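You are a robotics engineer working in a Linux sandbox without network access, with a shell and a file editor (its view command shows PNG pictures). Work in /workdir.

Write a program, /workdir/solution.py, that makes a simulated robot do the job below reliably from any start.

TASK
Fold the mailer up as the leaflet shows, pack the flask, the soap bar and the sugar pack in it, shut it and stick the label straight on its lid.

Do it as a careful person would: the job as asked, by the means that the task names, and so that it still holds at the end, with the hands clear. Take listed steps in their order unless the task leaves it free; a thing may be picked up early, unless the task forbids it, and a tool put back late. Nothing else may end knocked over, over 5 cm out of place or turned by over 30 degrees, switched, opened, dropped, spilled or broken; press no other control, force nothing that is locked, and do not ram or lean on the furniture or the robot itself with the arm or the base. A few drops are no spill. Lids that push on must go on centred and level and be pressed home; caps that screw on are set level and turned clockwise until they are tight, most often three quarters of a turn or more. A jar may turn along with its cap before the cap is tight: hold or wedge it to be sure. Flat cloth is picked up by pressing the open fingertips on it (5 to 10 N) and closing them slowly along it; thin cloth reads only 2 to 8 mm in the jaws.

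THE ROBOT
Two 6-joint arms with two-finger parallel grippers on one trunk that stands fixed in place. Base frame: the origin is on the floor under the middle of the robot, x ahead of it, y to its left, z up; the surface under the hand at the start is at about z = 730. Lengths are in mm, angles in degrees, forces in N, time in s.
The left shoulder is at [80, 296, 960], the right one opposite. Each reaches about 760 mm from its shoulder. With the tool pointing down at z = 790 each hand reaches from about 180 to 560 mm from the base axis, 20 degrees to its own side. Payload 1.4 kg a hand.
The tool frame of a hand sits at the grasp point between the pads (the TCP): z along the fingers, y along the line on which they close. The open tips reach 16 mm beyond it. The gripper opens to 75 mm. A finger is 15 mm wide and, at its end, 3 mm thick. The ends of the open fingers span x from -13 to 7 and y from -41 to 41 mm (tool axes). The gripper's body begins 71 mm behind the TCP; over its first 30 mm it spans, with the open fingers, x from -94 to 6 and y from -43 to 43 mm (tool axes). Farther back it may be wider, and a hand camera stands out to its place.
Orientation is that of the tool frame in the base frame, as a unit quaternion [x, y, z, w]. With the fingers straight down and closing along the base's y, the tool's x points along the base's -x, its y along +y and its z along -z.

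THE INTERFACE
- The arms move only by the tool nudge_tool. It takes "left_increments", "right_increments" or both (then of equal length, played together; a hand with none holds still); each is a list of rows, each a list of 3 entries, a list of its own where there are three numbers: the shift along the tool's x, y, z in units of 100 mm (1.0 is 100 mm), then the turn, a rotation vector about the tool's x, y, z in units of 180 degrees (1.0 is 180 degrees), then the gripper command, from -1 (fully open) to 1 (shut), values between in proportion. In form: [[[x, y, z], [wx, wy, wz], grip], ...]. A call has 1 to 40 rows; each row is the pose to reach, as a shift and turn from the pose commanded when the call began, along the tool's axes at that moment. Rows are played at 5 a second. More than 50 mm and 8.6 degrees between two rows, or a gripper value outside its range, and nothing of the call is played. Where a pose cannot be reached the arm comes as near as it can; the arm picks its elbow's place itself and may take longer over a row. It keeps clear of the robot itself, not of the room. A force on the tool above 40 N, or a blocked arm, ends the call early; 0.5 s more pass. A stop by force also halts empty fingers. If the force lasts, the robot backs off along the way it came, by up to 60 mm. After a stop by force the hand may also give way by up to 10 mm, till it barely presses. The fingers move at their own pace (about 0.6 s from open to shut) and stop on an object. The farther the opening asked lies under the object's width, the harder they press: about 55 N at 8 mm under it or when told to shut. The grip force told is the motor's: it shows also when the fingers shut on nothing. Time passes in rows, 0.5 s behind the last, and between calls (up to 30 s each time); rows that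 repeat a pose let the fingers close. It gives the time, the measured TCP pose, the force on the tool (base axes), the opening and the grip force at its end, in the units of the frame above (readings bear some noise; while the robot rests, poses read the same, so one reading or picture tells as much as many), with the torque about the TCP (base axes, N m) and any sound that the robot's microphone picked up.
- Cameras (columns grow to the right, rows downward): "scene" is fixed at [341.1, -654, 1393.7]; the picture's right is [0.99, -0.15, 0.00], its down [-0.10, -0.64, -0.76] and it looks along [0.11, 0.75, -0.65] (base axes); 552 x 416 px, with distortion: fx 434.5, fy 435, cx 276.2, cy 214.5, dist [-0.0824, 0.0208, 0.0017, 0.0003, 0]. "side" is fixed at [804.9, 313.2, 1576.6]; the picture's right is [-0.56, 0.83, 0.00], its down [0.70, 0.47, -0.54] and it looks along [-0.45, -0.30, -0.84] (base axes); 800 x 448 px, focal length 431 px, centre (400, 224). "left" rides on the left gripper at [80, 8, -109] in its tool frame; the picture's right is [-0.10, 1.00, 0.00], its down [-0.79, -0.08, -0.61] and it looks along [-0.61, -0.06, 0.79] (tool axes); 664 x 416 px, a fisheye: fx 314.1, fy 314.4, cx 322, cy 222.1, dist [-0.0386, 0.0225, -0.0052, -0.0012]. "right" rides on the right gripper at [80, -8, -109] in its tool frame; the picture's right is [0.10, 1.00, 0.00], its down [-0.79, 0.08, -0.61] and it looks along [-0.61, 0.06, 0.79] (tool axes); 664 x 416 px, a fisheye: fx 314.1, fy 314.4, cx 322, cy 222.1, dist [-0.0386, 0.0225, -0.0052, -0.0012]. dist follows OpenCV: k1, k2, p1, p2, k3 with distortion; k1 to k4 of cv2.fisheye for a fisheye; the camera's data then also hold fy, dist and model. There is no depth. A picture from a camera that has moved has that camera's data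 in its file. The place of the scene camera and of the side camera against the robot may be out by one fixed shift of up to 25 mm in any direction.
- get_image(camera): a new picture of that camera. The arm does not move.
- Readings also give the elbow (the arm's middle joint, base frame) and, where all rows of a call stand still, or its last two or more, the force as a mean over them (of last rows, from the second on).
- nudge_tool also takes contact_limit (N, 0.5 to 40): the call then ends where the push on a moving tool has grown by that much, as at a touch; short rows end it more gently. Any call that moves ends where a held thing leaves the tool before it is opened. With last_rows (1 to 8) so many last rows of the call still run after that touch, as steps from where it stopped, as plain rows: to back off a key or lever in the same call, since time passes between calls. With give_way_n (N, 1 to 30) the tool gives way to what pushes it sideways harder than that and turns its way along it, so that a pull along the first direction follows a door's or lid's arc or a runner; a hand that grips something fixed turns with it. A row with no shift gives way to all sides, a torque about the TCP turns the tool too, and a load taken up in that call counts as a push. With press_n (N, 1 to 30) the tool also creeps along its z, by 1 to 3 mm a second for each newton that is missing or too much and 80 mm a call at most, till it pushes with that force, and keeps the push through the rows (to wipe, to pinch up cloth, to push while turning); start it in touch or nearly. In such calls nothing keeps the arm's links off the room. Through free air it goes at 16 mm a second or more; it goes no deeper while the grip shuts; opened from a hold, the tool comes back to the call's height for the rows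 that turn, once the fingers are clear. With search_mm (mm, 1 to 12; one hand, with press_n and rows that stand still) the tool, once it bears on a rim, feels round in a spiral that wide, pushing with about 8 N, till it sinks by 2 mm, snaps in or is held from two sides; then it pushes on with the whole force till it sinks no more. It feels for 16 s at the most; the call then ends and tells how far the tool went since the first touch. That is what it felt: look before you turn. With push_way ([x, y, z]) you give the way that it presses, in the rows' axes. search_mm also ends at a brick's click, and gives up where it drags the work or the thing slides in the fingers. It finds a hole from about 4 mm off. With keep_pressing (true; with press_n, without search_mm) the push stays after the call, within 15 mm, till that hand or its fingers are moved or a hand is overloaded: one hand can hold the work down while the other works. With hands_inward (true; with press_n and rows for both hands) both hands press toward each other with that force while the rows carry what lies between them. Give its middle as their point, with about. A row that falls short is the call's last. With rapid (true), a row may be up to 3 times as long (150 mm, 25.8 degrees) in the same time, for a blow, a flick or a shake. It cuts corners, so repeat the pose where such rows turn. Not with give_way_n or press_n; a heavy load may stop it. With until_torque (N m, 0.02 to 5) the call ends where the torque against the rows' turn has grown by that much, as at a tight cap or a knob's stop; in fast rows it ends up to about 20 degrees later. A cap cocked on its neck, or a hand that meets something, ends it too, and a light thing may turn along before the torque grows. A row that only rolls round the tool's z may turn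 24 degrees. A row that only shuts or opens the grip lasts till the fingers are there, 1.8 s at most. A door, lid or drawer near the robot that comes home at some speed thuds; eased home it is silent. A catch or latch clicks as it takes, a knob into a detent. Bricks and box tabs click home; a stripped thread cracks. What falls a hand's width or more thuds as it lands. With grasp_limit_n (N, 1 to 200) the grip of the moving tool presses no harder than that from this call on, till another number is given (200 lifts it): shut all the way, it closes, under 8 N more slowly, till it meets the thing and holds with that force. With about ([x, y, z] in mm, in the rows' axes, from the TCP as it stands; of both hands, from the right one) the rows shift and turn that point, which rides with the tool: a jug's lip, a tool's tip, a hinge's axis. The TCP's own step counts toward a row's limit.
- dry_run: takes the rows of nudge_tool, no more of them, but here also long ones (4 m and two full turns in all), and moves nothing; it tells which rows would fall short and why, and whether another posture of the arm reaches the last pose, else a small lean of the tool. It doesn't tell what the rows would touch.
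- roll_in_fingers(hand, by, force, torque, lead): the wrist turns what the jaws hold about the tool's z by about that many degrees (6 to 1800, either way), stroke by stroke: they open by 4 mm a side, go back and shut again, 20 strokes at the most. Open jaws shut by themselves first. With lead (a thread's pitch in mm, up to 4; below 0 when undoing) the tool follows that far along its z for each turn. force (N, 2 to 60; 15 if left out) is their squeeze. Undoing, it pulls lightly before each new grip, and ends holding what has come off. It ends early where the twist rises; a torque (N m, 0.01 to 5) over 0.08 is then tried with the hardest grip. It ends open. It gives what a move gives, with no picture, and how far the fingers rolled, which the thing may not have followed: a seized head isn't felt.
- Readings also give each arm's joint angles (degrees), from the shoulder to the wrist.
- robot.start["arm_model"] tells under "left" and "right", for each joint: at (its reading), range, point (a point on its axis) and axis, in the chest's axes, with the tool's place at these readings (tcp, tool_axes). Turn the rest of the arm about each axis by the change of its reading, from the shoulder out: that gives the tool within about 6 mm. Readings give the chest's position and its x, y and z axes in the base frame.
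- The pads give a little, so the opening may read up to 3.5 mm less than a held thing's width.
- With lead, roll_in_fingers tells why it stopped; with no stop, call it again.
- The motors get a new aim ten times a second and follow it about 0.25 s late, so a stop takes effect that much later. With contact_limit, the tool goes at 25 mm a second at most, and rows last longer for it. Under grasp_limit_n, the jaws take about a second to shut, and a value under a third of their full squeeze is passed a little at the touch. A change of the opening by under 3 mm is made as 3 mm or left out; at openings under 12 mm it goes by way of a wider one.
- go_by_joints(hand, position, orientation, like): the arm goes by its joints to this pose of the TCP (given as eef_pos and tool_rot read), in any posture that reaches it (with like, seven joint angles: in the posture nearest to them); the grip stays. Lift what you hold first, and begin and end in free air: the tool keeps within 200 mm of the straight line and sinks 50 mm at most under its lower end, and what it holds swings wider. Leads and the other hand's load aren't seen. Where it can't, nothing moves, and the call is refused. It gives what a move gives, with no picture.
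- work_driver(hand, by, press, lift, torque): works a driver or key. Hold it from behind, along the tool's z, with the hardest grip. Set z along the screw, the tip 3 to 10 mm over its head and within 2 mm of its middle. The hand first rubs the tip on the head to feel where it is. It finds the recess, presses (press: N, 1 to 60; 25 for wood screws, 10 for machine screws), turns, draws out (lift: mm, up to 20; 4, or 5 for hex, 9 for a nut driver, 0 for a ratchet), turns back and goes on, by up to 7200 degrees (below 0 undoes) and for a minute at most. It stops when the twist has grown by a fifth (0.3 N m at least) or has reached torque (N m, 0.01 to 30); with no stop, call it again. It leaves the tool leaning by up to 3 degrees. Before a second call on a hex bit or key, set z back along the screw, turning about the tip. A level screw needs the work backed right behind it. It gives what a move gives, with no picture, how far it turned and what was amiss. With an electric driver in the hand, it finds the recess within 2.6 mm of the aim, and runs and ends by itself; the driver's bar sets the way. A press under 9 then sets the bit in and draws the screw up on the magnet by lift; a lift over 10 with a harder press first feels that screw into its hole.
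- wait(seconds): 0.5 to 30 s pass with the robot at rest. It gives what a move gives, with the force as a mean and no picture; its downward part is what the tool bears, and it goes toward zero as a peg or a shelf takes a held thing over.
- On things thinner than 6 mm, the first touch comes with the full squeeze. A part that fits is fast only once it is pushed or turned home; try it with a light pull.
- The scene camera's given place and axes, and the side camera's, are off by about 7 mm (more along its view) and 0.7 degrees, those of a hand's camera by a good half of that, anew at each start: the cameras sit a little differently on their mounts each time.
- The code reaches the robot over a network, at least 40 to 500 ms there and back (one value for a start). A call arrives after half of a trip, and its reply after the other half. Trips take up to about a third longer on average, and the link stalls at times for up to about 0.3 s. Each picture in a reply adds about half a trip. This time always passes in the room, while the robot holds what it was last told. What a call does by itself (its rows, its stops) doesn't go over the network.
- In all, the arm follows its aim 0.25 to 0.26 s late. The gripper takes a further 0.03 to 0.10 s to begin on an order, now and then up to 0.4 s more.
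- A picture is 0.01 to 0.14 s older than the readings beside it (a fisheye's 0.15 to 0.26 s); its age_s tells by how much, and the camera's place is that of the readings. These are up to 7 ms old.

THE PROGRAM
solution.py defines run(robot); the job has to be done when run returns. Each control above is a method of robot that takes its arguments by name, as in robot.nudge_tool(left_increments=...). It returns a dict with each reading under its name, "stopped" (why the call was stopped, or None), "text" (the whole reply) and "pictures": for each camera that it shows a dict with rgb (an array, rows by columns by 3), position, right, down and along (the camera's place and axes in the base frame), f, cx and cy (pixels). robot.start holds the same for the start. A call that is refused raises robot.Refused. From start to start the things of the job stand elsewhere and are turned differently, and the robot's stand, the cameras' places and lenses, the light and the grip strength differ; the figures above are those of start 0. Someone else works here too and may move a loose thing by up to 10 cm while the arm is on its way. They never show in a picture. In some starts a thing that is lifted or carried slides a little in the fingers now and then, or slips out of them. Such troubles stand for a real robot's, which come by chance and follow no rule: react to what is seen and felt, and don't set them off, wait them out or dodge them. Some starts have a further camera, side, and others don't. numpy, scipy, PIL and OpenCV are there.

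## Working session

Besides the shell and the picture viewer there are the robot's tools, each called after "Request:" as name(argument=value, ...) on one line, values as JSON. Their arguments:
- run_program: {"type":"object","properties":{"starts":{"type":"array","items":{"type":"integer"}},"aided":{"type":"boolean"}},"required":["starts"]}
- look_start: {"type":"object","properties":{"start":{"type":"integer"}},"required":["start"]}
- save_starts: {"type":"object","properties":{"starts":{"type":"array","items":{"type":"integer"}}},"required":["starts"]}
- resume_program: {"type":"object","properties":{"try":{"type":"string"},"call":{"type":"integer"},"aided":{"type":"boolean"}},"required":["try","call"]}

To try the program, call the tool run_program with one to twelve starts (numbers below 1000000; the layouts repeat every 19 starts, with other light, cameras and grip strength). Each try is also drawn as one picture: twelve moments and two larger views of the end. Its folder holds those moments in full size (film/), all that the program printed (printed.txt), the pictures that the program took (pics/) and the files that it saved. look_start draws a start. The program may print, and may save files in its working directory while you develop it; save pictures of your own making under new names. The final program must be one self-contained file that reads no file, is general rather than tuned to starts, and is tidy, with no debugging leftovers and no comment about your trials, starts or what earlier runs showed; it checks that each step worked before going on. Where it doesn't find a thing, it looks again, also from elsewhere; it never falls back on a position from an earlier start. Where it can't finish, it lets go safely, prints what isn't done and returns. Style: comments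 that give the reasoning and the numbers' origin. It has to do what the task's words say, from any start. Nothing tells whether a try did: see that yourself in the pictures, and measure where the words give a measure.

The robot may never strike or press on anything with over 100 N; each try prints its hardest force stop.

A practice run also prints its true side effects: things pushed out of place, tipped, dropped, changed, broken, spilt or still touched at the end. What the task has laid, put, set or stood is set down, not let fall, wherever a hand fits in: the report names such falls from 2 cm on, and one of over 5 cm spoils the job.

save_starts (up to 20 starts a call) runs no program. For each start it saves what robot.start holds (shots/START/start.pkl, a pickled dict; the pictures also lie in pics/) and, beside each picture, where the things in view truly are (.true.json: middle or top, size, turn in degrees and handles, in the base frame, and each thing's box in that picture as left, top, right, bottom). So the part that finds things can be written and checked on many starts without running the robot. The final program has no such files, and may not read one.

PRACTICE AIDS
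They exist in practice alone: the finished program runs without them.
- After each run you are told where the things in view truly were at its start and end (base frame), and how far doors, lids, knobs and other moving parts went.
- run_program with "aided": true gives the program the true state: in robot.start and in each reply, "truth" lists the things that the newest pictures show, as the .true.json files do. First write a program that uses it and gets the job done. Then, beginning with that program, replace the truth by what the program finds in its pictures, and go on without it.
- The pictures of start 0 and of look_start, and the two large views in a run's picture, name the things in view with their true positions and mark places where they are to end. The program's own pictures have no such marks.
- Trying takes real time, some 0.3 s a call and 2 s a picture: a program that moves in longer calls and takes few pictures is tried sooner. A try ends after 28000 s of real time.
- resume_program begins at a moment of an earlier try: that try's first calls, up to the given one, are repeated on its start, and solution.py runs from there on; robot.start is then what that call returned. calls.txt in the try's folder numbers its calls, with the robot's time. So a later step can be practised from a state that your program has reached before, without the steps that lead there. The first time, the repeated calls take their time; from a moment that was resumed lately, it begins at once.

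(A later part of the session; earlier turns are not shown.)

```bash
cd /workdir
cat > src/base.py <<'E'
import numpy as np
import cv2
from scipy.ndimage import gaussian_filter1d
from scipy.optimize import least_squares
from scipy.spatial.transform import Rotation

HANDS = ('left', 'right')
TABLE = 730.0
DOWN = np.diag([-1.0, 1.0, -1.0])      # tool pointing down, camera towards the robot


class Failure(Exception):
    """A step could not be done or did not hold."""


# ---------------------------------------------------------------- geometry

def from_rotvec(w):
    return cv2.Rodrigues(np.asarray(w, float))[0]


def rotvec(R):
    return Rotation.from_matrix(R).as_rotvec()


def rot(axis, deg):
    return from_rotvec(np.eye(3)['xyz'.index(axis)] * np.radians(deg))


def pose(p=(0, 0, 0), R=None):
    T = np.eye(4)
    T[:3, 3] = p
    if R is not None:
        T[:3, :3] = R
    return T


def twist(v):
    """A small pose from a shift (mm) and a rotation vector (degrees)."""
    return pose(v[:3], from_rotvec(np.radians(v[3:])))


def untwist(T):
    return np.r_[T[:3, 3], np.degrees(rotvec(T[:3, :3]))]


def turn_about(point, axis, deg):
    R = from_rotvec(np.asarray(axis, float) * np.radians(deg))
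    return pose(point - R @ point, R)


def inv(T):
    return pose(-T[:3, :3].T @ T[:3, 3], T[:3, :3].T)


def apply(T, pts):
    return np.asarray(pts, float) @ T[:3, :3].T + T[:3, 3]


def unit(v):
    v = np.asarray(v, float)
    return v / (np.linalg.norm(v, axis=-1, keepdims=True) + 1e-12)


def between(A, B, t):
    R = A[:3, :3] @ from_rotvec(t * rotvec(A[:3, :3].T @ B[:3, :3]))
    return pose(A[:3, 3] + t * (B[:3, 3] - A[:3, 3]), R)


def gap(A, B):
    """Distance (mm) and angle (degrees) between two poses."""
    cosine = (np.trace(A[:3, :3].T @ B[:3, :3]) - 1) / 2
    return np.linalg.norm(A[:3, 3] - B[:3, 3]), np.degrees(np.arccos(np.clip(cosine, -1, 1)))


def wrap(deg):
    return (deg + 180) % 360 - 180
E
cat > src/model.py <<'E'


# ---------------------------------------------------------------- the mailer
# Mailer frame: origin under the middle of the floor panel, X to the right, Y to the back, Z up.
# Outlines are those of the flat blank in mm, measured in rectified close-up pictures.

CARD = 3.0


class Panel:
    """A rigid piece of the blank, hinged to its parent along a crease."""

    def __init__(self, parent, at, out, outline):
        self.parent = parent
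        self.out = np.array([*out, 0.0])                 # from the crease into the panel
        self.at = self.out * at + [0, 0, CARD / 2]       # a point on the crease
        self.axis = np.cross(self.out, [0, 0, 1.0])      # a positive turn raises the panel
        self.outline = np.array(outline, float)
        if cv2.contourArea(self.outline.astype(np.float32), True) < 0:
            self.outline = self.outline[::-1]


def make_panels():
    def across(half):
        return half + [(-x, y) for x, y in half[::-1]]

    def along(half):
        return half + [(x, -y) for x, y in half[::-1]]

    panels = {
        'floor': Panel(None, 0, (0, 1), across([(103.3, -59), (103.3, 59)])),
        'front': Panel('floor', 59, (0, -1), across([(101.5, -59), (101.5, -123), (11, -123), (7.8, -115.2), (1, -112)])),
        'back': Panel('floor', 59, (0, 1), across([(101.5, 59), (101.5, 122.3)])),
        'lid': Panel('back', 122, (0, 1), across([(94, 122.3), (94, 239)])),
        'tuck': Panel('lid', 237.3, (0, 1), across([(89, 239), (89, 277), (86.3, 287), (79, 294.3), (69, 297)])),
    }
    ear = [(101.5, 62.8), (152.5, 62.8), (156.5, 66.7), (156.5, 105), (131.5, 119), (101.5, 120.8)]
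    wing = [(94, 126), (100, 126.5), (112, 131.5), (130, 148.5), (147.8, 174.5), (147.8, 213.2), (94, 232.5)]
    for side, s in (('left', -1), ('right', 1)):
        for name, parent, at, outline in (
                ('front ear', 'front', 99.9, [(x, -y) for x, y in ear]),
                ('back ear', 'back', 99.9, ear),
                ('wing', 'lid', 92.1, wing),
                ('outer', 'floor', 103.3, along([(103.3, 61), (167.5, 61)])),
                ('top', side + ' outer', 166.3, along([(167.5, 57), (174, 56.8)])),
                ('inner', side + ' top', 173.1, along([(174, 56.8), (236.8, 53.8)]))):
            panels[side + ' ' + name] = Panel(parent, at, (s, 0), [(s * x, y) for x, y in outline])
    return panels


PANELS = make_panels()
CREASES = list(PANELS)[1:]
SLOTS = [[(sx * x, sy * y) for x, y in ((95.8, 18.8), (95.8, 43.7), (100.3, 43.7), (100.3, 18.8))]
         for sx in (-1, 1) for sy in (-1, 1)]


def panel_poses(M, angles):
    """Where each panel's flat outline has got to, for the mailer's pose and its crease angles."""
    poses = {'floor': M}
    for name in CREASES:
        p = PANELS[name]
        poses[name] = poses[p.parent] @ turn_about(p.at, p.axis, angles.get(name, 0.0))
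    return poses


def inside(polygon, pts):
    """Even-odd test of many points against one polygon."""
    x, y = pts[..., 0], pts[..., 1]
    result = np.zeros(x.shape, bool)
    for (x0, y0), (x1, y1) in zip(polygon, np.roll(polygon, -1, 0)):
        if y0 != y1:
            result ^= ((y0 > y) != (y1 > y)) & (x < x0 + (y - y0) * (x1 - x0) / (y1 - y0))
    return result


def make_edges(step=4.0):
    """Points along all panel borders: panel number, place, outward normal."""
    rows = []
    for k, (name, panel) in enumerate(PANELS.items()):
        loops = [panel.outline]
        if name == 'floor':
            loops += [Panel(None, 0, (0, 1), slot).outline[::-1] for slot in SLOTS]
        for loop in loops:
            for a, b in zip(loop, np.roll(loop, -1, 0)):
                length = np.linalg.norm(b - a)
                d = (b - a) / length
                if length > 4:
                    n = max(int(length / step), 1)
                    rows += [[k, *(a + (b - a) * (i + 0.5) / n), d[1], -d[0]] for i in range(n)]
    rows = np.array(rows)
    return rows[:, 0].astype(int), rows[:, 1:3], rows[:, 3:5]


EDGE_PANEL, EDGE_AT, EDGE_OUT = make_edges()


def first_hit(poses, eye, pts):
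    """For rays from the eye through pts: how far off the nearest panel is met, and which (-1: none)."""
    rays = unit(pts - eye)
    best = np.full(len(pts), np.inf)
    which = np.full(len(pts), -1)
    for k, (name, panel) in enumerate(PANELS.items()):
        T = poses[name]
        e = (eye - T[:3, 3]) @ T[:3, :3]
        d = rays @ T[:3, :3]
        t = ((CARD if e[2] > CARD / 2 else 0) - e[2]) / np.where(np.abs(d[:, 2]) < 1e-9, 1e-9, d[:, 2])
        at = e[:2] + d[:, :2] * t[:, None]
        hit = (t > 0) & (t < best) & inside(panel.outline, at)
        if name == 'floor':
            hit &= ~inside(SLOTS[-1], np.abs(at))
        best[hit], which[hit] = t[hit], k
    return best, which
E
cat > src/arm.py <<'E'


# ---------------------------------------------------------------- the arms

# What lies between a motor reading and the true pose of hand and camera: name, number of values,
# their spread. The task gives "some millimetres and mostly 2 to 6 degrees" for their sum.
ARM_ERRORS = (('zero', 6, (1.5, 1.5, 1.5, 3, 3, 3)),     # joint zeros, degrees
              ('gain', 6, 0.7),                          # degrees per radian of travel
              ('sag', 6, (0.01, 0.05, 0.1, 0.6, 0.6, 0.01)),   # degrees per N m of gravity
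              ('play', 6, 0.07),                         # degrees behind the motor, beyond 0.1
              ('foot', 6, (6, 6, 4, 0.8, 0.8, 0.01)),    # the arm's mount on the trunk
              ('links', 4, 1.2),                         # mm
              ('mount', 6, (3, 3, 4, 0.4, 0.4, 0.4)))    # the camera on the hand
ARM_SPREAD = np.concatenate([np.broadcast_to(s, n) for _, n, s in ARM_ERRORS])
ARM_SPLIT = np.cumsum([n for _, n, _ in ARM_ERRORS])[:-1]


class Arm:
    """Kinematics of one arm, and what it was last told and last read."""
    USED = [0, 1, 3, 4, 5, 6]       # the model's third joint is a dummy

    def __init__(self, start, hand):
        self.hand = hand
        model = start['arm_model'][hand]
        chest = np.array(start['chest position'], float)
        self.at = np.array(model['at'])[self.USED]
        self.range = np.array(model['range'])[self.USED]
        self.point = np.array(model['point'])[self.USED] + chest
        self.axis = unit(np.array(model['axis'])[self.USED])
        self.home = pose(model['tcp'] + chest, Rotation.from_matrix(np.array(model['tool_axes']).T).as_matrix())
        self.lens = inv(self.home) @ Picture(start['pictures'][hand]).given
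        self.errors = np.zeros(len(ARM_SPREAD))
        self.q = self.at.copy()             # motor readings
        self.told = self.at.copy()          # the command, as joint angles
        self.goal = self.at.copy()          # where the last move was meant to end
        self.way = np.zeros(6)              # which way each joint last ran
        # How far each joint stays behind its command, running backwards and forwards (degrees).
        self.lag = np.array([[0.3, 1.15, 0.9, 0.8, 0.75, 0.85]] * 2)
        self.opening = self.width = 75.0
        self.squeeze = 0.0

    def chain(self, q):
        T = np.eye(4)
        points, axes = np.empty((6, 3)), np.empty((6, 3))
        for j in range(6):
            points[j] = T[:3, :3] @ self.point[j] + T[:3, 3]
            axes[j] = T[:3, :3] @ self.axis[j]
            T = T @ turn_about(self.point[j], self.axis[j], q[j] - self.at[j])
        return T @ self.home, points, axes

    def read_pose(self, q):
        """The pose that the robot itself reckons for these joint angles."""
        return self.chain(q)[0]

    def true_pose(self, q=None, way=None, errors=None):
        q = self.q if q is None else q
        way = self.way if way is None else way
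        zero, gain, sag, play, foot, links, _ = np.split(self.errors if errors is None else errors, ARM_SPLIT)
        T, p, a = self.chain(q)
        # Rough link weights (N) are enough: they only shape the sag, whose size is fitted.
        weights = np.array([0, 12, 10, 4.5, 4, 7.5])
        centres = np.array([p[0], (p[1] + p[2]) / 2, (p[2] + p[3]) / 2, p[4], p[5], apply(T, [-38, 0, -100])])
        arms = (np.cumsum((weights[:, None] * centres)[::-1], 0)[::-1] - np.cumsum(weights[::-1])[::-1, None] * p) / 1000
        torque = arms[:, 0] * a[:, 1] - arms[:, 1] * a[:, 0]
        T, p, a = self.chain(q + zero + gain * np.radians(q - self.at) + sag * torque - (0.1 + play) * way)
        T[:3, 3] += links[:3] @ unit(p[2:5] - p[1:4]) + links[3] * a[1]
        return pose(p[0]) @ twist(foot) @ pose(-p[0]) @ T

    def camera(self, q=None, way=None, errors=None):
        errors = self.errors if errors is None else errors
        return self.true_pose(q, way, errors) @ self.lens @ twist(errors[-6:])

    def jacobian(self, q):
        T, p, a = self.chain(q)
        return np.vstack([np.cross(a, T[:3, 3] - p).T, a.T])

    def solve(self, T, q, forward=None):
        """Joint angles near q that give pose T, and the miss that is left (mm)."""
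        forward = forward or (lambda joints: self.true_pose(joints, 0))
        low, high = self.range[:, 0] + 2.5, self.range[:, 1] - 2.5      # room for the friction lead
        low[2] = 24                                                     # the elbow is straight at 14
        q = np.array(q, float)
        for _ in range(30):
            now = forward(q)
            e = np.r_[T[:3, 3] - now[:3, 3], 200 * rotvec(T[:3, :3] @ now[:3, :3].T)]
            if np.linalg.norm(e) < 0.05:
                break
            J = self.jacobian(q) * np.array([1, 1, 1, 200, 200, 200])[:, None]
            step = np.degrees(np.linalg.solve(J.T @ J + 25 * np.eye(6), J.T @ e))
            new = np.clip(q + step / max(1, np.abs(step).max() / 25), low, high)
            if np.abs(new - q).max() < 1e-3:
                break
            q = new
        return q, np.linalg.norm(e)

    def take_reading(self, reply):
        q = np.array(reply[self.hand + '_joint angles'], float)[self.USED]
        self.way = np.clip(self.way + (q - self.q) / 0.15, -1, 1)
        self.q = q
        self.width = reply[self.hand + '_grip_width']
        self.squeeze = reply[self.hand + '_grip_force']
        self.force = np.array(reply[self.hand + '_force'], float)
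E
cat > src/track.py <<'E'


# ---------------------------------------------------------------- following the mailer in pictures

def profiles(image, uv, normals, offsets):
    """Image values along a line through each pixel."""
    grid = (uv[:, None] + normals[:, None] * offsets[None, :, None]).astype(np.float32)
    return cv2.remap(image, grid[..., 0], grid[..., 1], cv2.INTER_LINEAR, borderMode=cv2.BORDER_REPLICATE)


class Tracker:
    """A Kalman filter over the arms' errors, the fixed cameras' errors and the mailer's state."""

    def __init__(self, arms):
        self.arms = arms
        spreads = {'left': ARM_SPREAD, 'right': ARM_SPREAD,
                   'scene': [14, 14, 16, 0.7, 0.7, 0.7], 'side': [14, 14, 16, 0.7, 0.7, 0.7],
                   'mailer': [30, 30, 0.01, 0.01, 0.01, 6] + [0.01] * len(CREASES)}
        ends = np.cumsum([len(s) for s in spreads.values()])
        self.block = {name: np.arange(end - len(s), end) for (name, s), end in zip(spreads.items(), ends)}
        self.x = np.zeros(ends[-1])
        self.P = np.diag(np.concatenate(list(spreads.values())) ** 2)

    @staticmethod
    def unpack(y):
        M = pose([y[0], y[1], TABLE + y[2]], rot('z', y[5]) @ from_rotvec(np.radians([y[3], y[4], 0])))
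        return M, dict(zip(CREASES, y[6:]))

    @property
    def M(self):
        return self.unpack(self.x[self.block['mailer']])[0]

    @property
    def angles(self):
        return self.unpack(self.x[self.block['mailer']])[1]

    def expect(self, index, value, spread):
        """Forget what was known of one number of the state."""
        self.P[index, :] = self.P[:, index] = 0
        self.P[index, index] = spread ** 2
        self.x[index] = value

    def camera(self, name, picture):
        """The camera's expected pose, and how it changes with the state."""
        block = self.block[name]
        H = np.zeros((6, len(self.x)))
        if name in HANDS:
            def place(errors):
                return self.arms[name].camera(picture.q, picture.way, errors)
        else:
            def place(errors):
                return picture.given @ twist(errors)
        C = place(self.x[block])
        for i, step in zip(block, np.eye(len(block)) * 0.01):
            H[:, i] = untwist(inv(C) @ place(self.x[block] + step)) / 0.01
        return C, H

    def edge_points(self, y, C, chosen, height):
        """Border points in the camera's frame; y holds the camera's correction and the mailer's state."""
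        poses = np.array(list(panel_poses(*self.unpack(y[6:])).values()))
        T = (inv(C @ twist(y[:6])) @ poses)[EDGE_PANEL[chosen]]
        return np.einsum('nij,nj->ni', T[:, :3], np.c_[EDGE_AT[chosen], height, np.ones(len(chosen))])

    def outline(self, y, C, picture):
        """The border points that should stand against something other than card."""
        poses = panel_poses(*self.unpack(y[6:]))
        T = np.array(list(poses.values()))[EDGE_PANEL]
        camera = C @ twist(y[:6])
        eye = camera[:3, 3]
        above = np.einsum('ni,ni->n', eye - T[:, :3, 3], T[:, :3, 2]) > CARD / 2
        height = np.where(above, CARD, 0)
        pts = np.einsum('nij,nj->ni', T[:, :3], np.c_[EDGE_AT, height, np.ones(len(T))])
        out = np.einsum('nij,nj->ni', T[:, :3, :2], EDGE_OUT)
        uv, ok = picture.project(pts, camera)
        along = unit(picture.project(pts + np.cross(out, T[:, :3, 2]), camera)[0] - uv)
        normal = np.c_[along[:, 1], -along[:, 0]]
        normal *= np.sign(np.einsum('ni,ni->n', picture.project(pts + out, camera)[0] - uv, normal))[:, None]
        reach = np.linalg.norm(pts - eye, axis=1)
        ok &= first_hit(poses, eye, pts - out * 0.5)[0] > reach - 6
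        ok &= first_hit(poses, eye, eye + picture.rays(uv + 2.5 * normal) @ camera[:3, :3].T)[1] < 0
        chosen = np.flatnonzero(ok)
        return chosen, height[chosen], uv[chosen], normal[chosen]

    @staticmethod
    def find_edges(picture, uv, normal, reach):
        """Offsets (px) along the normals to the nearest strong step from card to something else."""
        limit = np.ceil(reach.max()) + 3
        s = np.arange(-limit, limit + 0.1, 0.5)
        colour = profiles(picture.rgb.astype(np.float32), uv, normal, s)
        red, green, blue = np.moveaxis(colour, -1, 0)
        warmth = (red - blue) / (red + blue + 20)
        drop = -2 * gaussian_filter1d(red - 1.1 * blue, 1.5, axis=1, order=1)
        good = (np.roll(warmth, 5, 1) > 0.2) & (np.roll(warmth, -4, 1) < 0.17) & (np.abs(s) <= reach[:, None])
        good &= (np.roll(green, -6, 1) > 62) | (reach[:, None] < 4)
        score = np.where(good, drop, 0) * np.exp(-0.5 * (s / reach[:, None]) ** 2)
        k = np.clip(score.argmax(1), 1, len(s) - 2)
        i = np.arange(len(k))
        a, b, c = drop[i, k - 1], drop[i, k], drop[i, k + 1]
        return s[k] + 0.5 * np.clip(0.5 * (a - c) / np.minimum(a - 2 * b + c, -1e-6), -1, 1), score[i, k] > 3

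    def observe(self, name, picture):
        """Fit the model to one picture and take the result into the state. Returns the points that fit."""
        C, H = self.camera(name, picture)
        mailer = self.block['mailer']
        H = np.vstack([H, np.eye(len(self.x))[mailer]])
        y0 = np.r_[np.zeros(6), self.x[mailer]]
        prior = H @ self.P @ H.T
        if name in HANDS:
            prior[:6, :6] += np.diag([0.4] * 3 + [0.1] * 3) ** 2      # what the arm model leaves over
        firmness = np.linalg.inv(prior)
        y, spread = y0.copy(), prior
        for shrink in (1, 0.6, 0.35, 0.2, 0.1, 0.05, 0.02, 0, 0):
            chosen, height, uv, normal = self.outline(y, C, picture)
            if len(chosen) < 10:
                return 0
            J = np.array([np.einsum('ni,ni->n', picture.pixels(self.edge_points(y + d, C, chosen, height))[0] - uv, normal)
                          for d in np.eye(len(y)) * 0.01]).T / 0.01
            doubt = np.sqrt(np.einsum('ni,ij,nj->n', J, prior, J))
            reach = np.clip(2 * shrink * np.minimum(doubt, 22), 2, 44)
            offset, found = self.find_edges(picture, uv, normal, reach)
            step = np.zeros(len(y))
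            for _ in range(6):
                # Neighbouring points share their errors, so each counts as if it were 1 px uncertain.
                weight = found / (1 + ((offset - J @ step) / (reach / 4)) ** 2) / (reach / 2) ** 2
                spread = np.linalg.inv(J.T @ (J * weight[:, None]) + firmness)
                step = spread @ (J.T @ (weight * offset) - firmness @ (y - y0))
            y = y + step
        fitting = int(np.sum(found & (np.abs(offset - J @ step) < 1)))
        picture.T = C @ twist(y[:6])
        picture.fit = (fitting, len(chosen), (y - y0) @ firmness @ (y - y0), y[:6])
        if fitting < 0.3 * len(chosen):
            return 0
        gain = self.P @ H.T @ firmness
        self.x += gain @ (y - y0)
        self.P -= gain @ (prior - spread) @ gain.T
        self.P = (self.P + self.P.T) / 2
        for hand in HANDS:
            self.arms[hand].errors = self.x[self.block[hand]]
        return fitting
E
cat > src/bot.py <<'E'


# ---------------------------------------------------------------- moving

class Bot:
    """Moves the hands along true poses, making up for the arms' errors and friction."""

    def __init__(self, robot):
        self.robot = robot
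        self.arms = {hand: Arm(robot.start, hand) for hand in HANDS}
        self.tracker = Tracker(self.arms)
        self.cameras = list(robot.start['pictures'])
        self.read(robot.start)

    def read(self, reply):
        self.reply = reply
        for arm in self.arms.values():
            arm.take_reading(reply)

    def picture(self, name, data=None):
        picture = Picture(data or self.robot.get_image(camera=name)['pictures'][name])
        if name in HANDS:
            picture.q, picture.way = self.arms[name].q, self.arms[name].way
        picture.T = self.tracker.camera(name, picture)[0]
        return picture

    def look(self, name):
        picture = self.picture(name)
        picture.fitting = self.tracker.observe(name, picture)
        return picture

    def send(self, commands, openings, **options):
        """Play rows of commanded joint angles; returns False if the robot stopped them early."""
        count = len(next(iter(commands.values())))
        for first in range(0, count, 40):
            rows = {}
            for hand, joints in commands.items():
                arm = self.arms[hand]
                back = inv(arm.read_pose(arm.told))
                rows[hand + '_increments'] = []
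                for q, opening in zip(joints[first:first + 40], openings[hand][first:first + 40]):
                    step = untwist(back @ arm.read_pose(q))
                    rows[hand + '_increments'].append([(step[:3] / 100).tolist(), (step[3:] / 180).tolist(), 1 - opening / 37.5])
                    arm.told, arm.opening = q, opening
            self.read(self.robot.nudge_tool(**rows, **options))
            if self.reply['stopped'] or 'out of reach' in self.reply['text']:
                return False
        return True

    def lead(self, arm, joints):
        """Commands that run ahead of these joint angles by each joint's friction lag."""
        commands, reached = [], arm.q
        for q in joints:
            way = np.clip((q - reached) / 0.15, -1, 1)
            commands.append(q + way * np.where(way > 0, arm.lag[1], arm.lag[0]))
            reached = np.where(np.abs(way) == 1, q, reached)
        return commands

    def move(self, paths, openings=None, speed=25, hold=2, **options):
        """Lead each hand through its poses, all in step; speed is in mm per row (5 rows a second)."""
        openings = openings or {}
        paths = {hand: [self.arms[hand].true_pose(self.arms[hand].goal, 0)] + list(path) for hand, path in paths.items()}
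        joints = {hand: [] for hand in paths}
        for leg in range(len(next(iter(paths.values()))) - 1):
            gaps = np.array([gap(path[leg], path[leg + 1]) for path in paths.values()]).max(0)
            count = int(max(gaps[0] / speed, gaps[1] / min(5, speed / 2))) + 1
            for hand, path in paths.items():
                arm = self.arms[hand]
                for i in range(count):
                    T = between(path[leg], path[leg + 1], (i + 1) / count)
                    q, miss = arm.solve(T, joints[hand][-1] if joints[hand] else arm.goal)
                    if miss > 3:
                        raise Failure(f'the {hand} hand cannot reach {T[:3, 3].round()} {q.round()}')
                    joints[hand].append(q)
        commands, widths = {}, {}
        for hand, qs in joints.items():
            arm = self.arms[hand]
            commands[hand] = self.lead(arm, qs)
            commands[hand] += commands[hand][-1:] * hold
            widths[hand] = [openings.get(hand, arm.opening)] * len(commands[hand])
            arm.goal = qs[-1]
        return self.send(commands, widths, **options)

    def go(self, hand, *path, opening=None, **options):
        return self.move({hand: path}, {} if opening is None else {hand: opening}, **options)
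E
cat > src/dev.py <<'E'

import pickle, json, time, base64, zlib, traceback
np.set_printoptions(precision=2, suppress=True, linewidth=200)
class Dev:
    """development wrapper: logs all calls"""
    def __init__(s, robot):
        s.r = robot; s.start = robot.start; s.Refused = robot.Refused; s.n = N0; s.txt = open('log.txt', 'w'); s.bot = None
        s.log = [('start', {}, robot.start, {})]; s.truth = {}; s.note(robot.start)
    def note(s, r):
        s.fresh = []
        for t in r.get('truth') or []:
            s.truth[t['name']] = t; s.fresh.append(t['name'])
    def say(s, *a):
        print(f'[{s.n}]', *a, file=s.txt); s.txt.flush()
    def angles(s):
        m = s.truth.get('mailer', {})
        return f"M{m.get('centre')} {m.get('yaw')} t{m.get('tilt')} " + ' '.join(f"{''.join(w[0] for w in n.split()[1:])}={s.truth[n]['now']:.0f}" for n in sorted(s.fresh) if 'now' in s.truth[n])
    def __getattr__(s, name):
        f = getattr(s.r, name)
        def call(**kw):
            r = f(**kw); s.n += 1; s.note(r)
            ex = {}
            if s.bot: ex = {h: dict(told=a.told.copy(), goal=a.goal.copy(), q=a.q.copy(), way=a.way.copy()) for h, a in s.bot.arms.items()}; ex['x'] = s.bot.tracker.x.copy()
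            s.log.append((name, kw, r, ex))
            odd = [l for l in r['text'].split('\n') if l.split(':')[0] not in r or 'sound' in l or 'heard' in l]
            if odd or r['stopped']: s.say('ODD', r['stopped'], odd)
            return r
        return call
    def mark(s, name):
        b = s.bot; b.robot = None; rep = b.reply; b.reply = None
        import copy
        def plain(o):
            if isinstance(o, (Bot, Arm, Tracker)): return ('OBJ', type(o).__name__, {k: plain(v) for k, v in o.__dict__.items() if not (isinstance(o, Tracker) and k == 'arms')})
            if isinstance(o, dict): return {k: plain(v) for k, v in o.items()}
            if isinstance(o, Picture): return None
            return o
        pickle.dump((s.n, plain(b)), open(f'mark_{name}.pkl', 'wb')); b.robot = s; b.reply = rep
        s.say('MARK', name)
    def restore(s):
        def build(o):
            if isinstance(o, tuple) and len(o) == 3 and isinstance(o[0], str) and o[0] == 'OBJ':
                x = object.__new__(globals()[o[1]]); x.__dict__.update({k: build(v) for k, v in o[2].items()}); return x
            if isinstance(o, dict): return {k: build(v) for k, v in o.items()}
            return o
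        b = build(pickle.loads(zlib.decompress(base64.b64decode(STATE)))[1]); b.tracker.arms = b.arms; b.robot = s; s.bot = b; b.reply = s.start
        return b
    def save(s):
        pickle.dump(s.log, open('log.pkl', 'wb'))

def run(robot):
    d = Dev(robot)
    try:
        experiment(d)
    except Exception:
        d.say(traceback.format_exc()); print(traceback.format_exc()[-600:])
    finally:
        d.save()
E
cat > tools/build.py <<'E'
import sys,glob,pickle,base64,zlib
parts=open('/workdir/src/ORDER').read().split()
s=''.join(open(f'/workdir/src/{n}.py').read() for n in parts)
s+='\nN0 = 0\nSTATE = None\n'
if len(sys.argv)>2:
    f=glob.glob(f'/workdir/runs/{int(sys.argv[2]):03d}_*/mark_{sys.argv[3]}.pkl')[0]; raw=open(f,'rb').read()
    n=pickle.loads(raw)[0]; print('resume',f.split('/')[-2],'call',n)
    s+=f'N0 = {n}\nSTATE = {base64.b64encode(zlib.compress(raw))!r}\n'
s+=open('/workdir/src/dev.py').read()+open(f'/workdir/exp/{sys.argv[1]}.py').read()
compile(s,'solution.py','exec'); open('/workdir/solution.py','w').write(s)
E
echo "base cam model arm track bot" > src/ORDER
sed -i "s/_load('base','cam')/_load(*open('\/workdir\/src\/ORDER').read().split())/" tools/lib.py
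cat > exp/e2.py <<'E'

def ori(yaw, pitch=0, side=0, roll=0):
    return rot('z', yaw) @ rot('y', -pitch) @ rot('x', side) @ rot('z', roll) @ DOWN

def report(d, b, h):
    a = b.arms[h]
    d.say(h, 'err', (a.true_pose()[:3,3]-a.true_pose(a.goal,0)[:3,3]), 'dq', a.q-a.goal, 'lag', a.told-a.q, 'F', a.force)

def experiment(d):
    b = Bot(d); d.bot = b; tr = b.tracker
    m = d.truth['mailer']; tr.x[tr.block['mailer'][[0,1,5]]] = [*m['centre'][:2], m['yaw']]
    def look(c, data=None):
        p = b.picture(c, data); t=time.process_time(); tr.observe(c, p); d.say('look', c, p.fit, tr.x[tr.block['mailer'][[0,1,5]]], round(time.process_time()-t,2))
    for c in ('scene', 'side', 'right', 'left'): look(c, d.start['pictures'][c])
    b.go('left', pose([300, 420, 980], ori(0)))
    for h, sg in (('right', -1), ('left', 1)):
        for p, o in (([330,sg*80,900],(0,0,0)), ([420,sg*20,830],(10,15,50)), ([300,sg*20,830],(-10,-15,-50)), ([440,sg*120,820],(25,0,0)), ([330,sg*-30,800],(-10,0,0)), ([350,sg*100,850],(0,25,sg*80))):
            az = np.degrees(np.arctan2(p[1]-sg*300, p[0]-60))
            b.go(h, pose(p, ori(az, *o))); report(d, b, h); look(h)
        T = pose([350, sg*60, 800], ori(-sg*30))
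        b.go(h, T); report(d, b, h)
        for v in ([0,0,-30],[0,0,5],[0,0,5],[10,0,0],[10,0,0],[-10,0,0],[-3,0,0],[3,0,0],[0,20,0],[0,-3,0],[0,-3,0],[0,0,-3],[0,0,-3],[0,0,40],[60,0,0],[0,0,-40]):
            T = pose(v)@T; b.go(h, T, speed=8); d.say(v); report(d, b, h)
        look(h)
        b.go(h, pose([300, sg*200, 950], ori(0)), pose([300, sg*420, 980], ori(0)))
    d.mark('cal')
E
python3 tools/build.py e2
```

```text
(no output)
```

Request:
run_program(starts=[12], aided=true)

```text
start 12: the program ran to its end; ended at 148 s after 63 calls; force stops 0; side effects: none; picture: runs/005_start12/film.png
truly, at the start (base frame, mm): mailer middle [333.0, 29.0, 731.0], turned -96.0 degrees; flask middle [311.0, 352.0, 740.0], turned 73.0 degrees; mailer inside top [337.0, 28.0, 733.0], turned -96.0 degrees; soap bar middle [614.0, 364.0, 740.0], turned 105.0 degrees; sugar pack middle [465.0, 290.0, 740.0], turned -25.0 degrees; label middle [519.0, -341.0, 805.0], turned -88.0 degrees; mailer left inner wall middle [355.0, 231.0, 731.0], turned to 0.0 degrees (shut 90.0, open 0.0); mailer right front ear middle [231.0, -87.0, 731.0], turned to -0.0 degrees (shut 90.0, open 0.0); mailer right outer wall middle [318.0, -106.0, 731.0], turned to -0.0 degrees (shut 90.0, open 0.0); mailer front wall middle [243.0, 38.0, 731.0], turned to 0.0 degrees (shut 90.0, open 0.0); mailer left wall top middle [351.0, 197.0, 731.0], turned to 0.0 degrees (shut 90.0, open 0.0); mailer right wall top middle [315.0, -140.0, 731.0], turned to 0.0 degrees (shut 90.0, open 0.0); mailer right inner wall middle [311.0, -174.0, 731.0], turned to 0.0 degrees (shut 90.0, open 0.0); mailer left outer wall middle [347.0, 163.0, 731.0], turned to -0.0 degrees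 (shut 90.0, open 0.0); mailer right back ear middle [408.0, -106.0, 731.0], turned to 0.0 degrees (shut 90.0, open 0.0); mailer back wall middle [423.0, 19.0, 731.0], turned to -0.0 degrees (shut 90.0, open 0.0)
truly, at the end (base frame, mm): mailer middle [333.0, 29.0, 731.0], turned -96.0 degrees; flask middle [311.0, 352.0, 740.0], turned 73.0 degrees; mailer inside top [337.0, 28.0, 733.0], turned -96.0 degrees; soap bar middle [614.0, 364.0, 740.0], turned 105.0 degrees; sugar pack middle [465.0, 290.0, 740.0], turned -25.0 degrees; label middle [519.0, -341.0, 805.0], turned -88.0 degrees; mailer left inner wall middle [355.0, 231.0, 731.0], turned to 0.0 degrees (shut 90.0, open 0.0); mailer left wall top middle [351.0, 197.0, 731.0], turned to 0.0 degrees (shut 90.0, open 0.0); mailer right inner wall middle [311.0, -174.0, 731.0], turned to 0.0 degrees (shut 90.0, open 0.0); mailer left front ear middle [258.0, 163.0, 731.0], turned to -0.0 degrees (shut 90.0, open 0.0); mailer left outer wall middle [347.0, 163.0, 731.0], turned to -0.0 degrees (shut 90.0, open 0.0); label feeder middle [578.0, -338.0, 767.0], turned -88.0 degrees; mailer right wall top middle [315.0, -140.0, 731.0], turned to 0.0 degrees (shut 90.0, open 0.0); red hose coupling middle [50.0, -599.0, 737.0], turned 90.0 degrees; mailer left back ear middle [435.0, 144.0, 731.0], turned to 0.0 degrees (shut 90.0, open 0.0); mailer right outer wall middle [318.0, -106.0, 731.0], turned to -0.0 degrees (shut 90.0, open 0.0)
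truly, parts that move: mailer left inner wall turns from 90 (shut) to 0 (open) degrees: 0 at the start, 0 to 0 on the way, 0 at the end; mailer right front ear turns from 90 (shut) to 0 (open) degrees: -0 at the start, -0 to -0 on the way, -0 at the end; mailer right outer wall turns from 90 (shut) to 0 (open) degrees: -0 at the start, -0 to -0 on the way, -0 at the end; mailer front wall turns from 90 (shut) to 0 (open) degrees: 0 at the start, 0 to 0 on the way, 0 at the end; mailer left wall top turns from 90 (shut) to 0 (open) degrees: 0 at the start, 0 to 0 on the way, 0 at the end; mailer right wall top turns from 90 (shut) to 0 (open) degrees: 0 at the start, 0 to 0 on the way, 0 at the end; mailer right inner wall turns from 90 (shut) to 0 (open) degrees: 0 at the start, 0 to 0 on the way, 0 at the end; mailer left outer wall turns from 90 (shut) to 0 (open) degrees: -0 at the start, -0 to -0 on the way, -0 at the end
```

```bash
cd /workdir/runs/005_start12; grep look log.txt | sed 's/np.float64//; s/array//' | cut -c1-170; grep -v look log.txt | awk '/err/{print prev, $0; prev=""} !/err/{prev=$0}' | sed 's/ F .*//' | cut -c1-175 | head -42
```

```text
[0] look scene (0, 433, (0.0), ([0., 0., 0., 0., 0., 0.])) [333.  29. -96.] 0.13
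[0] look side (30, 467, (0.08746772248016656), ([-0.69,  1.28,  0.78, -0.14,  0.03, -0.08])) [333.  29. -96.] 0.13
[0] look right (74, 510, (1.0927260349988177), ([ 2.2 ,  3.14, -3.28,  1.09,  1.94,  2.24])) [333.  29. -96.] 0.14
[0] look left (11, 421, (3.5788248032893777), ([ 2.98, -7.26, -3.57,  5.56,  0.73,  2.32])) [333.  29. -96.] 0.12
[3] look right (123, 482, (1.293761047050617), ([ 1.68,  0.15,  2.66, -1.12,  2.22,  2.34])) [333.  29. -96.] 0.13
[5] look right (114, 354, (1.1116850754464525), ([ 1.05, -0.84,  5.01, -2.97,  0.58,  1.13])) [331.86  33.97 -95.27] 0.13
[7] look right (142, 451, (3.3057266615305916), ([ 6.72,  0.61,  4.39, -0.03, -1.16,  1.85])) [331.85  40.32 -96.4 ] 0.13
[9] look right (92, 350, (1.9067954463995593), ([-2.59,  0.55, -2.12,  0.38,  0.44, -0.31])) [331.85  40.32 -96.4 ] 0.13
[11] look right (113, 440, (1.1063485171036758), ([-3.24,  0.03,  1.71, -0.13,  0.5 , -0.48])) [331.85  40.32 -96.4 ] 0.14
[13] look right (106, 398, (1.4121198567808326), ([-3.39,  0.66, -0.36, -0.26,  0.78, -0.58])) [331.85  40.32 -96.4 ] 0.13
[31] look right (75, 380, (0.6762667177520179), ([-2.15, -0.1 ,  0.62,  0.06,  0.46, -0.43])) [331.85  40.32 -96.4 ] 0.13
[34] look left (1, 451, (0.02056136214617655), ([-0.84, -0.13, -0.64,  0.14, -0.36, -0.1 ])) [331.85  40.32 -96.4 ] 0.13
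[36] look left (5, 301, (0.23559135193640687), ([-1.9 ,  4.78, -1.86, -0.54,  0.09, -1.26])) [331.85  40.32 -96.4 ] 0.13
[38] look left (0, 247, (1.0108601872829846e-188), ([-0.,  0.,  0., -0.,  0.,  0.])) [331.85  40.32 -96.4 ] 0.12
[40] look left (0, 326, (1.5242004948700207e-216), ([ 0., -0., -0.,  0., -0.,  0.])) [331.85  40.32 -96.4 ] 0.13
[42] look left (1, 381, (0.0008812286631597781), ([-0.21, -0.08, -0.18,  0.06, -0.05, -0.01])) [331.85  40.32 -96.4 ] 0.14
[44] look left (0, 292, (0.0), ([0., 0., 0., 0., 0., 0.])) [331.85  40.32 -96.4 ] 0.13
[62] look left (2, 370, (0.03523646122074885), ([-0.4 ,  1.6 ,  0.18, -0.57, -0.2 ,  0.19])) [331.85  40.32 -96.4 ] 0.13
 [2] right err [-2.33 -1.08  0.46] dq [ 0.01 -0.46  0.84 -0.27 -0.1  -0.12] lag [-0.31  1.61  0.06 -0.53 -0.61 -0.73]
 [4] right err [-1.85 -0.5   1.08] dq [ 0.04 -0.34  0.4  -0.11  0.03 -0.16] lag [-0.34  1.49 -1.3  -0.69 -0.78 -0.69]
 [6] right err [ 1.88 -0.48  2.54] dq [-0.2  -0.26  0.01  0.19  0.02  0.02] lag [ 0.5   1.41 -0.91  0.61  0.73  0.83]
 [8] right err [-2.65 -0.5  -5.49] dq [-0.04  0.74 -0.09  0.28 -0.15  0.  ] lag [-0.26 -1.18  0.99 -1.08 -0.6  -0.85]
 [10] right err [-1.2  -0.88  1.87] dq [ 0.12 -1.16  1.86 -0.92 -0.18 -0.08] lag [ 0.18  2.31 -2.76  1.72 -0.57 -0.77]
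 [12] right err [-2.45 -1.29 -4.7 ] dq [-0.05  0.57  0.24 -0.05  0.21 -0.03] lag [-0.25 -1.72  0.66 -0.75 -0.96  0.88]
 [14] right err [ 0.64 -1.11  2.15] dq [-0.15 -0.25 -0.01  0.09 -0.08 -0.25] lag [ 0.45  0.08  0.91 -0.89  0.83 -0.6 ]
[15] [0, 0, -30] [15] right err [ 0.03 -1.34  1.69] dq [-0.09 -0.29  0.35 -0.03  0.02  0.11] lag [ 0.15  1.44  0.55 -0.77  0.35  0.07]
[16] [0, 0, 5] [16] right err [0.74 0.22 1.03] dq [ 0.02  0.2  -0.61  0.64 -0.08  0.02] lag [ 0.15 -1.35 -0.29  0.16 -0.04 -0.68]
[17] [0, 0, 5] [17] right err [-2.   -1.97 -3.96] dq [ 0.02  0.78 -0.06  0.41 -0.08  0.02] lag [-0.07 -1.93  0.96  0.39  0.46 -0.16]
[18] [10, 0, 0] [18] right err [-1.42  2.49  1.28] dq [ 0.26 -0.06 -0.14  0.21  0.02  0.06] lag [-0.56  1.21 -0.76  0.59  0.36 -0.91]
[19] [10, 0, 0] [19] right err [-2.48  2.59  1.47] dq [ 0.37 -0.16  0.02  0.24 -0.08 -0.14] lag [-0.67  1.31 -0.92  0.56 -0.03 -0.71]
[20] [-10, 0, 0] [20] right err [-2.29 -3.6  -6.11] dq [-0.14  0.84  0.16  0.01  0.02  0.16] lag [ 0.44 -1.99  0.74 -0.81  0.36  0.69]
[21] [-3, 0, 0] [21] right err [-3.14 -3.77 -6.75] dq [-0.09  0.51  0.91 -0.69 -0.08  0.11] lag [ 0.39 -1.66 -0.01 -0.11 -0.04  0.4 ]
[22] [3, 0, 0] [22] right err [-1.34 -0.96 -1.04] dq [-0.14  0.14 -0.04  0.31  0.02 -0.04] lag [-0.16 -0.44 -0.86  0.49  0.36 -0.81]
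[23] [0, 20, 0] [23] right err [-0.31 -0.45  2.39] dq [ 0.   -0.36  0.17  0.22 -0.18  0.31] lag [ 0.3   1.51 -1.07  0.58  0.05  0.54]
[24] [0, -3, 0] [24] right err [-1.78 -1.33 -1.28] dq [ 0.   -0.07  0.63 -0.34  0.32 -0.09] lag [-0.3  -0.13  0.27 -0.46  0.43 -0.76]
[25] [0, -3, 0] [25] right err [-0.87  0.5  -1.01] dq [ 0.11  0.21 -0.09  0.1   0.12 -0.19] lag [-0.41 -1.36  0.64 -0.12 -0.87 -0.66]
[26] [0, 0, -3] [26] right err [-3.27 -0.49 -1.17] dq [ 0.11 -0.02  0.55 -0.11 -0.18  0.11] lag [-0.32  0.9   0.35 -0.69 -0.45  0.74]
[27] [0, 0, -3] [27] right err [-2.48 -0.31  1.9 ] dq [ 0.1  -0.35  0.3   0.27  0.12 -0.19] lag [-0.31  1.5  -1.2  -1.07  0.63 -0.42]
[28] [0, 0, 40] [28] right err [-1.57 -2.31 -5.2 ] dq [-0.25  0.65  0.03  0.13 -0.18 -0.14] lag [-0.05 -1.8  -0.93  0.67 -0.45 -0.1 ]
[29] [60, 0, 0] [29] right err [1.12 0.02 2.03] dq [-0.15 -0.12 -0.18  0.14  0.02 -0.58] lag [-0.15  1.27 -0.72  0.66  0.01 -0.27]
[30] [0, 0, -40] [30] right err [ 0.24 -0.14  2.82] dq [ 0.1  -0.15 -0.12  0.31 -0.08 -0.42] lag [-0.02  1.3   1.02 -1.11 -0.01  0.64]
 [33] left err [-4.54  2.65 -2.04] dq [ 0.04 -0.46  1.32 -0.45 -0.5   0.11] lag [ 0.26  1.61 -2.22  1.25  0.5   0.74]
 [35] left err [-1.67  1.39  0.05] dq [ 0.02 -0.14  0.29  0.   -0.12 -0.03] lag [ 0.28  1.29 -1.19 -0.8   0.87  0.88]
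 [37] left err [ 0.59  1.29 -0.18] dq [ 0.02  0.11  0.15  0.17  0.15 -0.16] lag [ 0.28  1.04 -1.05  0.63 -0.9  -0.69]
 [39] left err [-4.54 -1.31 -5.03] dq [0.27 0.48 0.25 0.17 0.01 0.31] lag [-0.57 -1.45  0.65 -0.97  0.74  0.54]
 [41] left err [-2.25 -1.4   2.14] dq [ 0.4  -0.16 -0.08  0.34 -0.1  -0.09] lag [-0.1   1.31 -0.82  0.46 -0.65 -0.76]
 [43] left err [-2.24 -0.56 -2.41] dq [ 0.11  0.55 -0.25  0.42 -0.1  -0.11] lag [-0.41 -1.7   1.15  0.38  0.85  0.96]
 [45] left err [-2.74  0.84 -0.34] dq [ 0.11 -0.02  0.28  0.04  0.   -0.1 ] lag [ 0.19  1.17 -1.18  0.76 -0.75 -0.75]
[46] [0, 0, -30] [46] left err [0.1  0.33 1.65] dq [-0.09 -0.47  0.65 -0.47  0.1   0.  ] lag [-0.12  1.62  0.25 -0.33 -0.1   0.54]
[47] [0, 0, 5] [47] left err [-2.1   1.72 -2.52] dq [ 0.01  0.03  0.77 -0.39  0.   -0.1 ] lag [ 0.18 -0.99 -1.67  1.19 -0.5   0.07]
[48] [0, 0, 5] [48] left err [-4.72  4.09 -6.11] dq [-0.09  0.4   0.82 -0.23  0.   -0.1 ] lag [ 0.08 -1.55 -1.72  1.03 -0.    0.64]
[49] [10, 0, 0] [49] left err [-1.82  0.77  0.49] dq [ 0.04 -0.32  0.56 -0.13  0.1  -0.16] lag [-0.34  1.47 -1.46  0.93 -0.1  -0.69]
[50] [10, 0, 0] [50] left err [-1.37 -0.47  1.4 ] dq [ 0.15 -0.21  0.11  0.2   0.   -0.35] lag [-0.45  1.36 -1.01  0.6  -0.5  -0.5 ]
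[51] [-10, 0, 0] [51] left err [ 0.38  3.86 -4.22] dq [-0.35  0.78 -0.25  0.27  0.    0.14] lag [ 0.65 -1.93  1.15 -1.07 -0.01  0.71]
[52] [-3, 0, 0] [52] left err [-1.15  3.92 -5.14] dq [-0.2   0.74  0.1   0.06  0.   -0.01] lag [ 0.5  -1.89  0.8  -0.86 -0.    0.61]
[53] [3, 0, 0] [53] left err [-2.06  2.9  -2.86] dq [-0.06  0.38  0.05  0.37  0.1  -0.16] lag [-0.03 -1.53 -0.95  0.43 -0.1  -0.69]
[54] [0, 20, 0] [54] left err [-3.02  0.94 -5.24] dq [ 0.12  0.57  0.41 -0.38  0.   -0.28] lag [-0.42 -1.72  0.49 -0.42 -0.5  -0.57]
[55] [0, -3, 0] [55] left err [-3.01  2.58 -3.3 ] dq [0.09 0.25 0.31 0.15 0.   0.18] lag [ 0.21 -1.4  -1.21  0.65 -0.01  0.67]
[56] [0, -3, 0] [56] left err [0.22 1.18 0.51] dq [-0.05  0.01 -0.27  0.46  0.1   0.45] lag [ 0.35  0.69 -0.63  0.27 -0.11  0.39]
[57] [0, 0, -3] [57] left err [0.59 1.15 1.78] dq [-0.05 -0.34  0.18  0.06  0.   -0.15] lag [ 0.14  1.49  0.72 -0.86 -0.5  -0.7 ]
```

```bash
cd /workdir; cat > exp/e3.py <<'E'

def ori(yaw, pitch=0, side=0, roll=0):
    return rot('z', yaw) @ rot('y', -pitch) @ rot('x', side) @ rot('z', roll) @ DOWN

def experiment(d):
    b = Bot(d); d.bot = b
    for h, sg in (('right', -1), ('left', 1)):
        a = b.arms[h]
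        T = pose([350, sg*150, 830], ori(-sg*25))
        q, _ = a.solve(T, a.q, a.read_pose)
        r = d.dry_run(**{h+'_increments': [[[9,0,0],[0,0,0],-1]]}); d.say(r['text'])
        b.read(d.go_by_joints(hand=h, position=T[:3,3].tolist(), orientation=Rotation.from_matrix(T[:3,:3]).as_quat().tolist()))
        a.told = a.goal = q; d.say('gbj', a.told-a.q)
        b.read(d.wait(seconds=2)); d.say('wait', a.told-a.q)
    cur = {h: b.arms[h].told.copy() for h in HANDS}
    for step, n in ((0.4, 14), (-0.4, 20), (0.4, 16)):
        for i in range(n):
            for h in HANDS: cur[h] = cur[h] + step*np.array([.5,1,1,1,1,1])*np.array([1,-1,1,1,1,1])
            b.send({h: [cur[h]] for h in HANDS}, {h: [75] for h in HANDS})
            d.say(step, *[b.arms[h].told-b.arms[h].q for h in HANDS])
        b.read(d.wait(seconds=1)); d.say('wait', *[b.arms[h].told-b.arms[h].q for h in HANDS])
        b.read(d.wait(seconds=10)); d.say('wait', *[b.arms[h].told-b.arms[h].q for h in HANDS])
    for step, n in ((-0.2, 20), (0.2, 20), (-0.5, 10), (0.5, 10), (-1, 5), (1, 5), (-2.5, 3), (2.5, 3)):
        rows = {h: [cur[h] + (i+1)*step*np.array([.5,-1,1,1,1,1]) for i in range(n)] for h in HANDS}
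        cur = {h: rows[h][-1] for h in HANDS}
        b.send(rows, {h: [75]*n for h in HANDS})
        d.say('ramp', step, *[b.arms[h].told-b.arms[h].q for h in HANDS])
        b.read(d.wait(seconds=1)); d.say('wait', *[b.arms[h].told-b.arms[h].q for h in HANDS])
E
python3 tools/build.py e3
python3 - <<'E'
import sys; sys.path.insert(0,'/workdir/tools')
from lib import *
for s in range(19):
    d=pickle.load(open(f'shots/{s}/start.pkl','rb'))
    th={t['name']:t for f in glob.glob(f'shots/{s}/pics/*.true.json') for t in json.load(open(f))['things']}
    M=pose([*th['mailer']['centre'][:2],730],rot('z',th['mailer']['yaw']))
    o=''
    for c in ('scene','side','left','right'):
        p=Picture(d['pictures'][c])
        X,Y=np.meshgrid(np.arange(-70,70,5.),np.arange(-80,260,5.)); im,ok=p.sample(apply(M,np.stack([X,Y,X*0],-1))); f=im[ok].astype(float); f=f[f[:,0]>np.percentile(f[:,0],50)]
        X,Y=np.meshgrid(np.r_[-280:-190:5.,190:280:5],np.arange(100,200,5.)); im,ok=p.sample(apply(M,np.stack([X,Y,X*0],-1))); g=im[ok].astype(float)
        w=lambda f:np.median((f[:,0]-f[:,2])/(f[:,0]+f[:,2]+20))
        o+=' | %s %.2f %.2f'%(np.median(f,0).astype(int),w(f),w(g))
    print(s,o)
E
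```

```text
0  | [149 124  89] 0.23 0.03 | [155 127  90] 0.25 0.05 | [164 139 101] 0.22 0.04 | [194 168 121] 0.22 0.04
1  | [147 124  91] 0.22 0.02 | [122 102  77] 0.21 0.02 | [165 160 128] 0.12 -0.07 | [190 166 128] 0.19 -0.01
2  | [154 138 108] 0.16 -0.04 | [164 149 117] 0.15 -0.04 | [185 170 135] 0.15 -0.03 | [169 155 123] 0.15 -0.03
3  | [162 142 110] 0.18 -0.03 | [180 153 116] 0.20 -0.00 | [181 158 122] 0.18 -0.01 | [196 166 127] 0.20 0.01
4  | [144 122  92] 0.20 0.05 | [152 130  97] 0.20 0.00 | [179 159 123] 0.18 -0.03 | [141 119  91] 0.20 0.00
5  | [143 121  90] 0.21 0.01 | [153 134 103] 0.18 -0.03 | [162 143 108] 0.19 -0.03 | [161 144 109] 0.18 -0.02
6  | [135 114  86] 0.20 -0.00 | [152 130  96] 0.21 0.00 | [165 141 103] 0.22 0.04 | [175 147 108] 0.22 0.03
7  | [164 135  97] 0.24 0.03 | [159 131  94] 0.24 0.03 | [198 166 120] 0.23 0.03 | [196 162 115] 0.24 0.05
8  | [133 111  80] 0.23 0.02 | [160 133  96] 0.22 0.03 | [199 166 120] 0.24 0.04 | [200 173 123] 0.23 0.04
9  | [164 141 107] 0.20 0.00 | [149 125  96] 0.20 0.00 | [222 177 132] 0.24 0.06 | [162 134 100] 0.22 0.04
10  | [154 130  97] 0.21 0.01 | [138 123  95] 0.17 -0.04 | [173 151 111] 0.20 0.00 | [165 143 108] 0.19 0.00
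11  | [130 111  87] 0.18 -0.03 | [142 120  91] 0.20 -0.00 | [179 157 119] 0.19 -0.01 | [192 164 121] 0.21 0.02
12  | [158 140 108] 0.17 -0.02 | [174 151 115] 0.19 -0.01 | [193 167 132] 0.18 -0.01 | [198 171 133] 0.19 0.01
13  | [156 135 102] 0.19 -0.02 | [152 129  95] 0.21 0.01 | [192 169 132] 0.17 -0.01 | [188 162 125] 0.19 0.01
14  | [146 120  91] 0.22 0.02 | [154 129  99] 0.20 0.00 | [141 122  95] 0.18 -0.03 | [156 143 115] 0.14 -0.04
15  | [173 143 104] 0.23 0.03 | [156 131  99] 0.21 0.01 | [200 171 126] 0.21 0.03 | [183 156 118] 0.21 0.02
16  | [178 153 110] 0.22 0.03 | [120 105  82] 0.17 -0.01 | [223 199 153] 0.18 0.02 | [208 180 136] 0.20 0.04
17  | [118 102  78] 0.19 -0.01 | [125 113  89] 0.16 -0.04 | [147 132 103] 0.16 -0.04 | [158 139 108] 0.17 -0.03
18  | [142 113  83] 0.24 0.03 | [88 80 70] 0.13 -0.04 | [190 161 118] 0.22 0.01 | [144 113  81] 0.26 0.05
```

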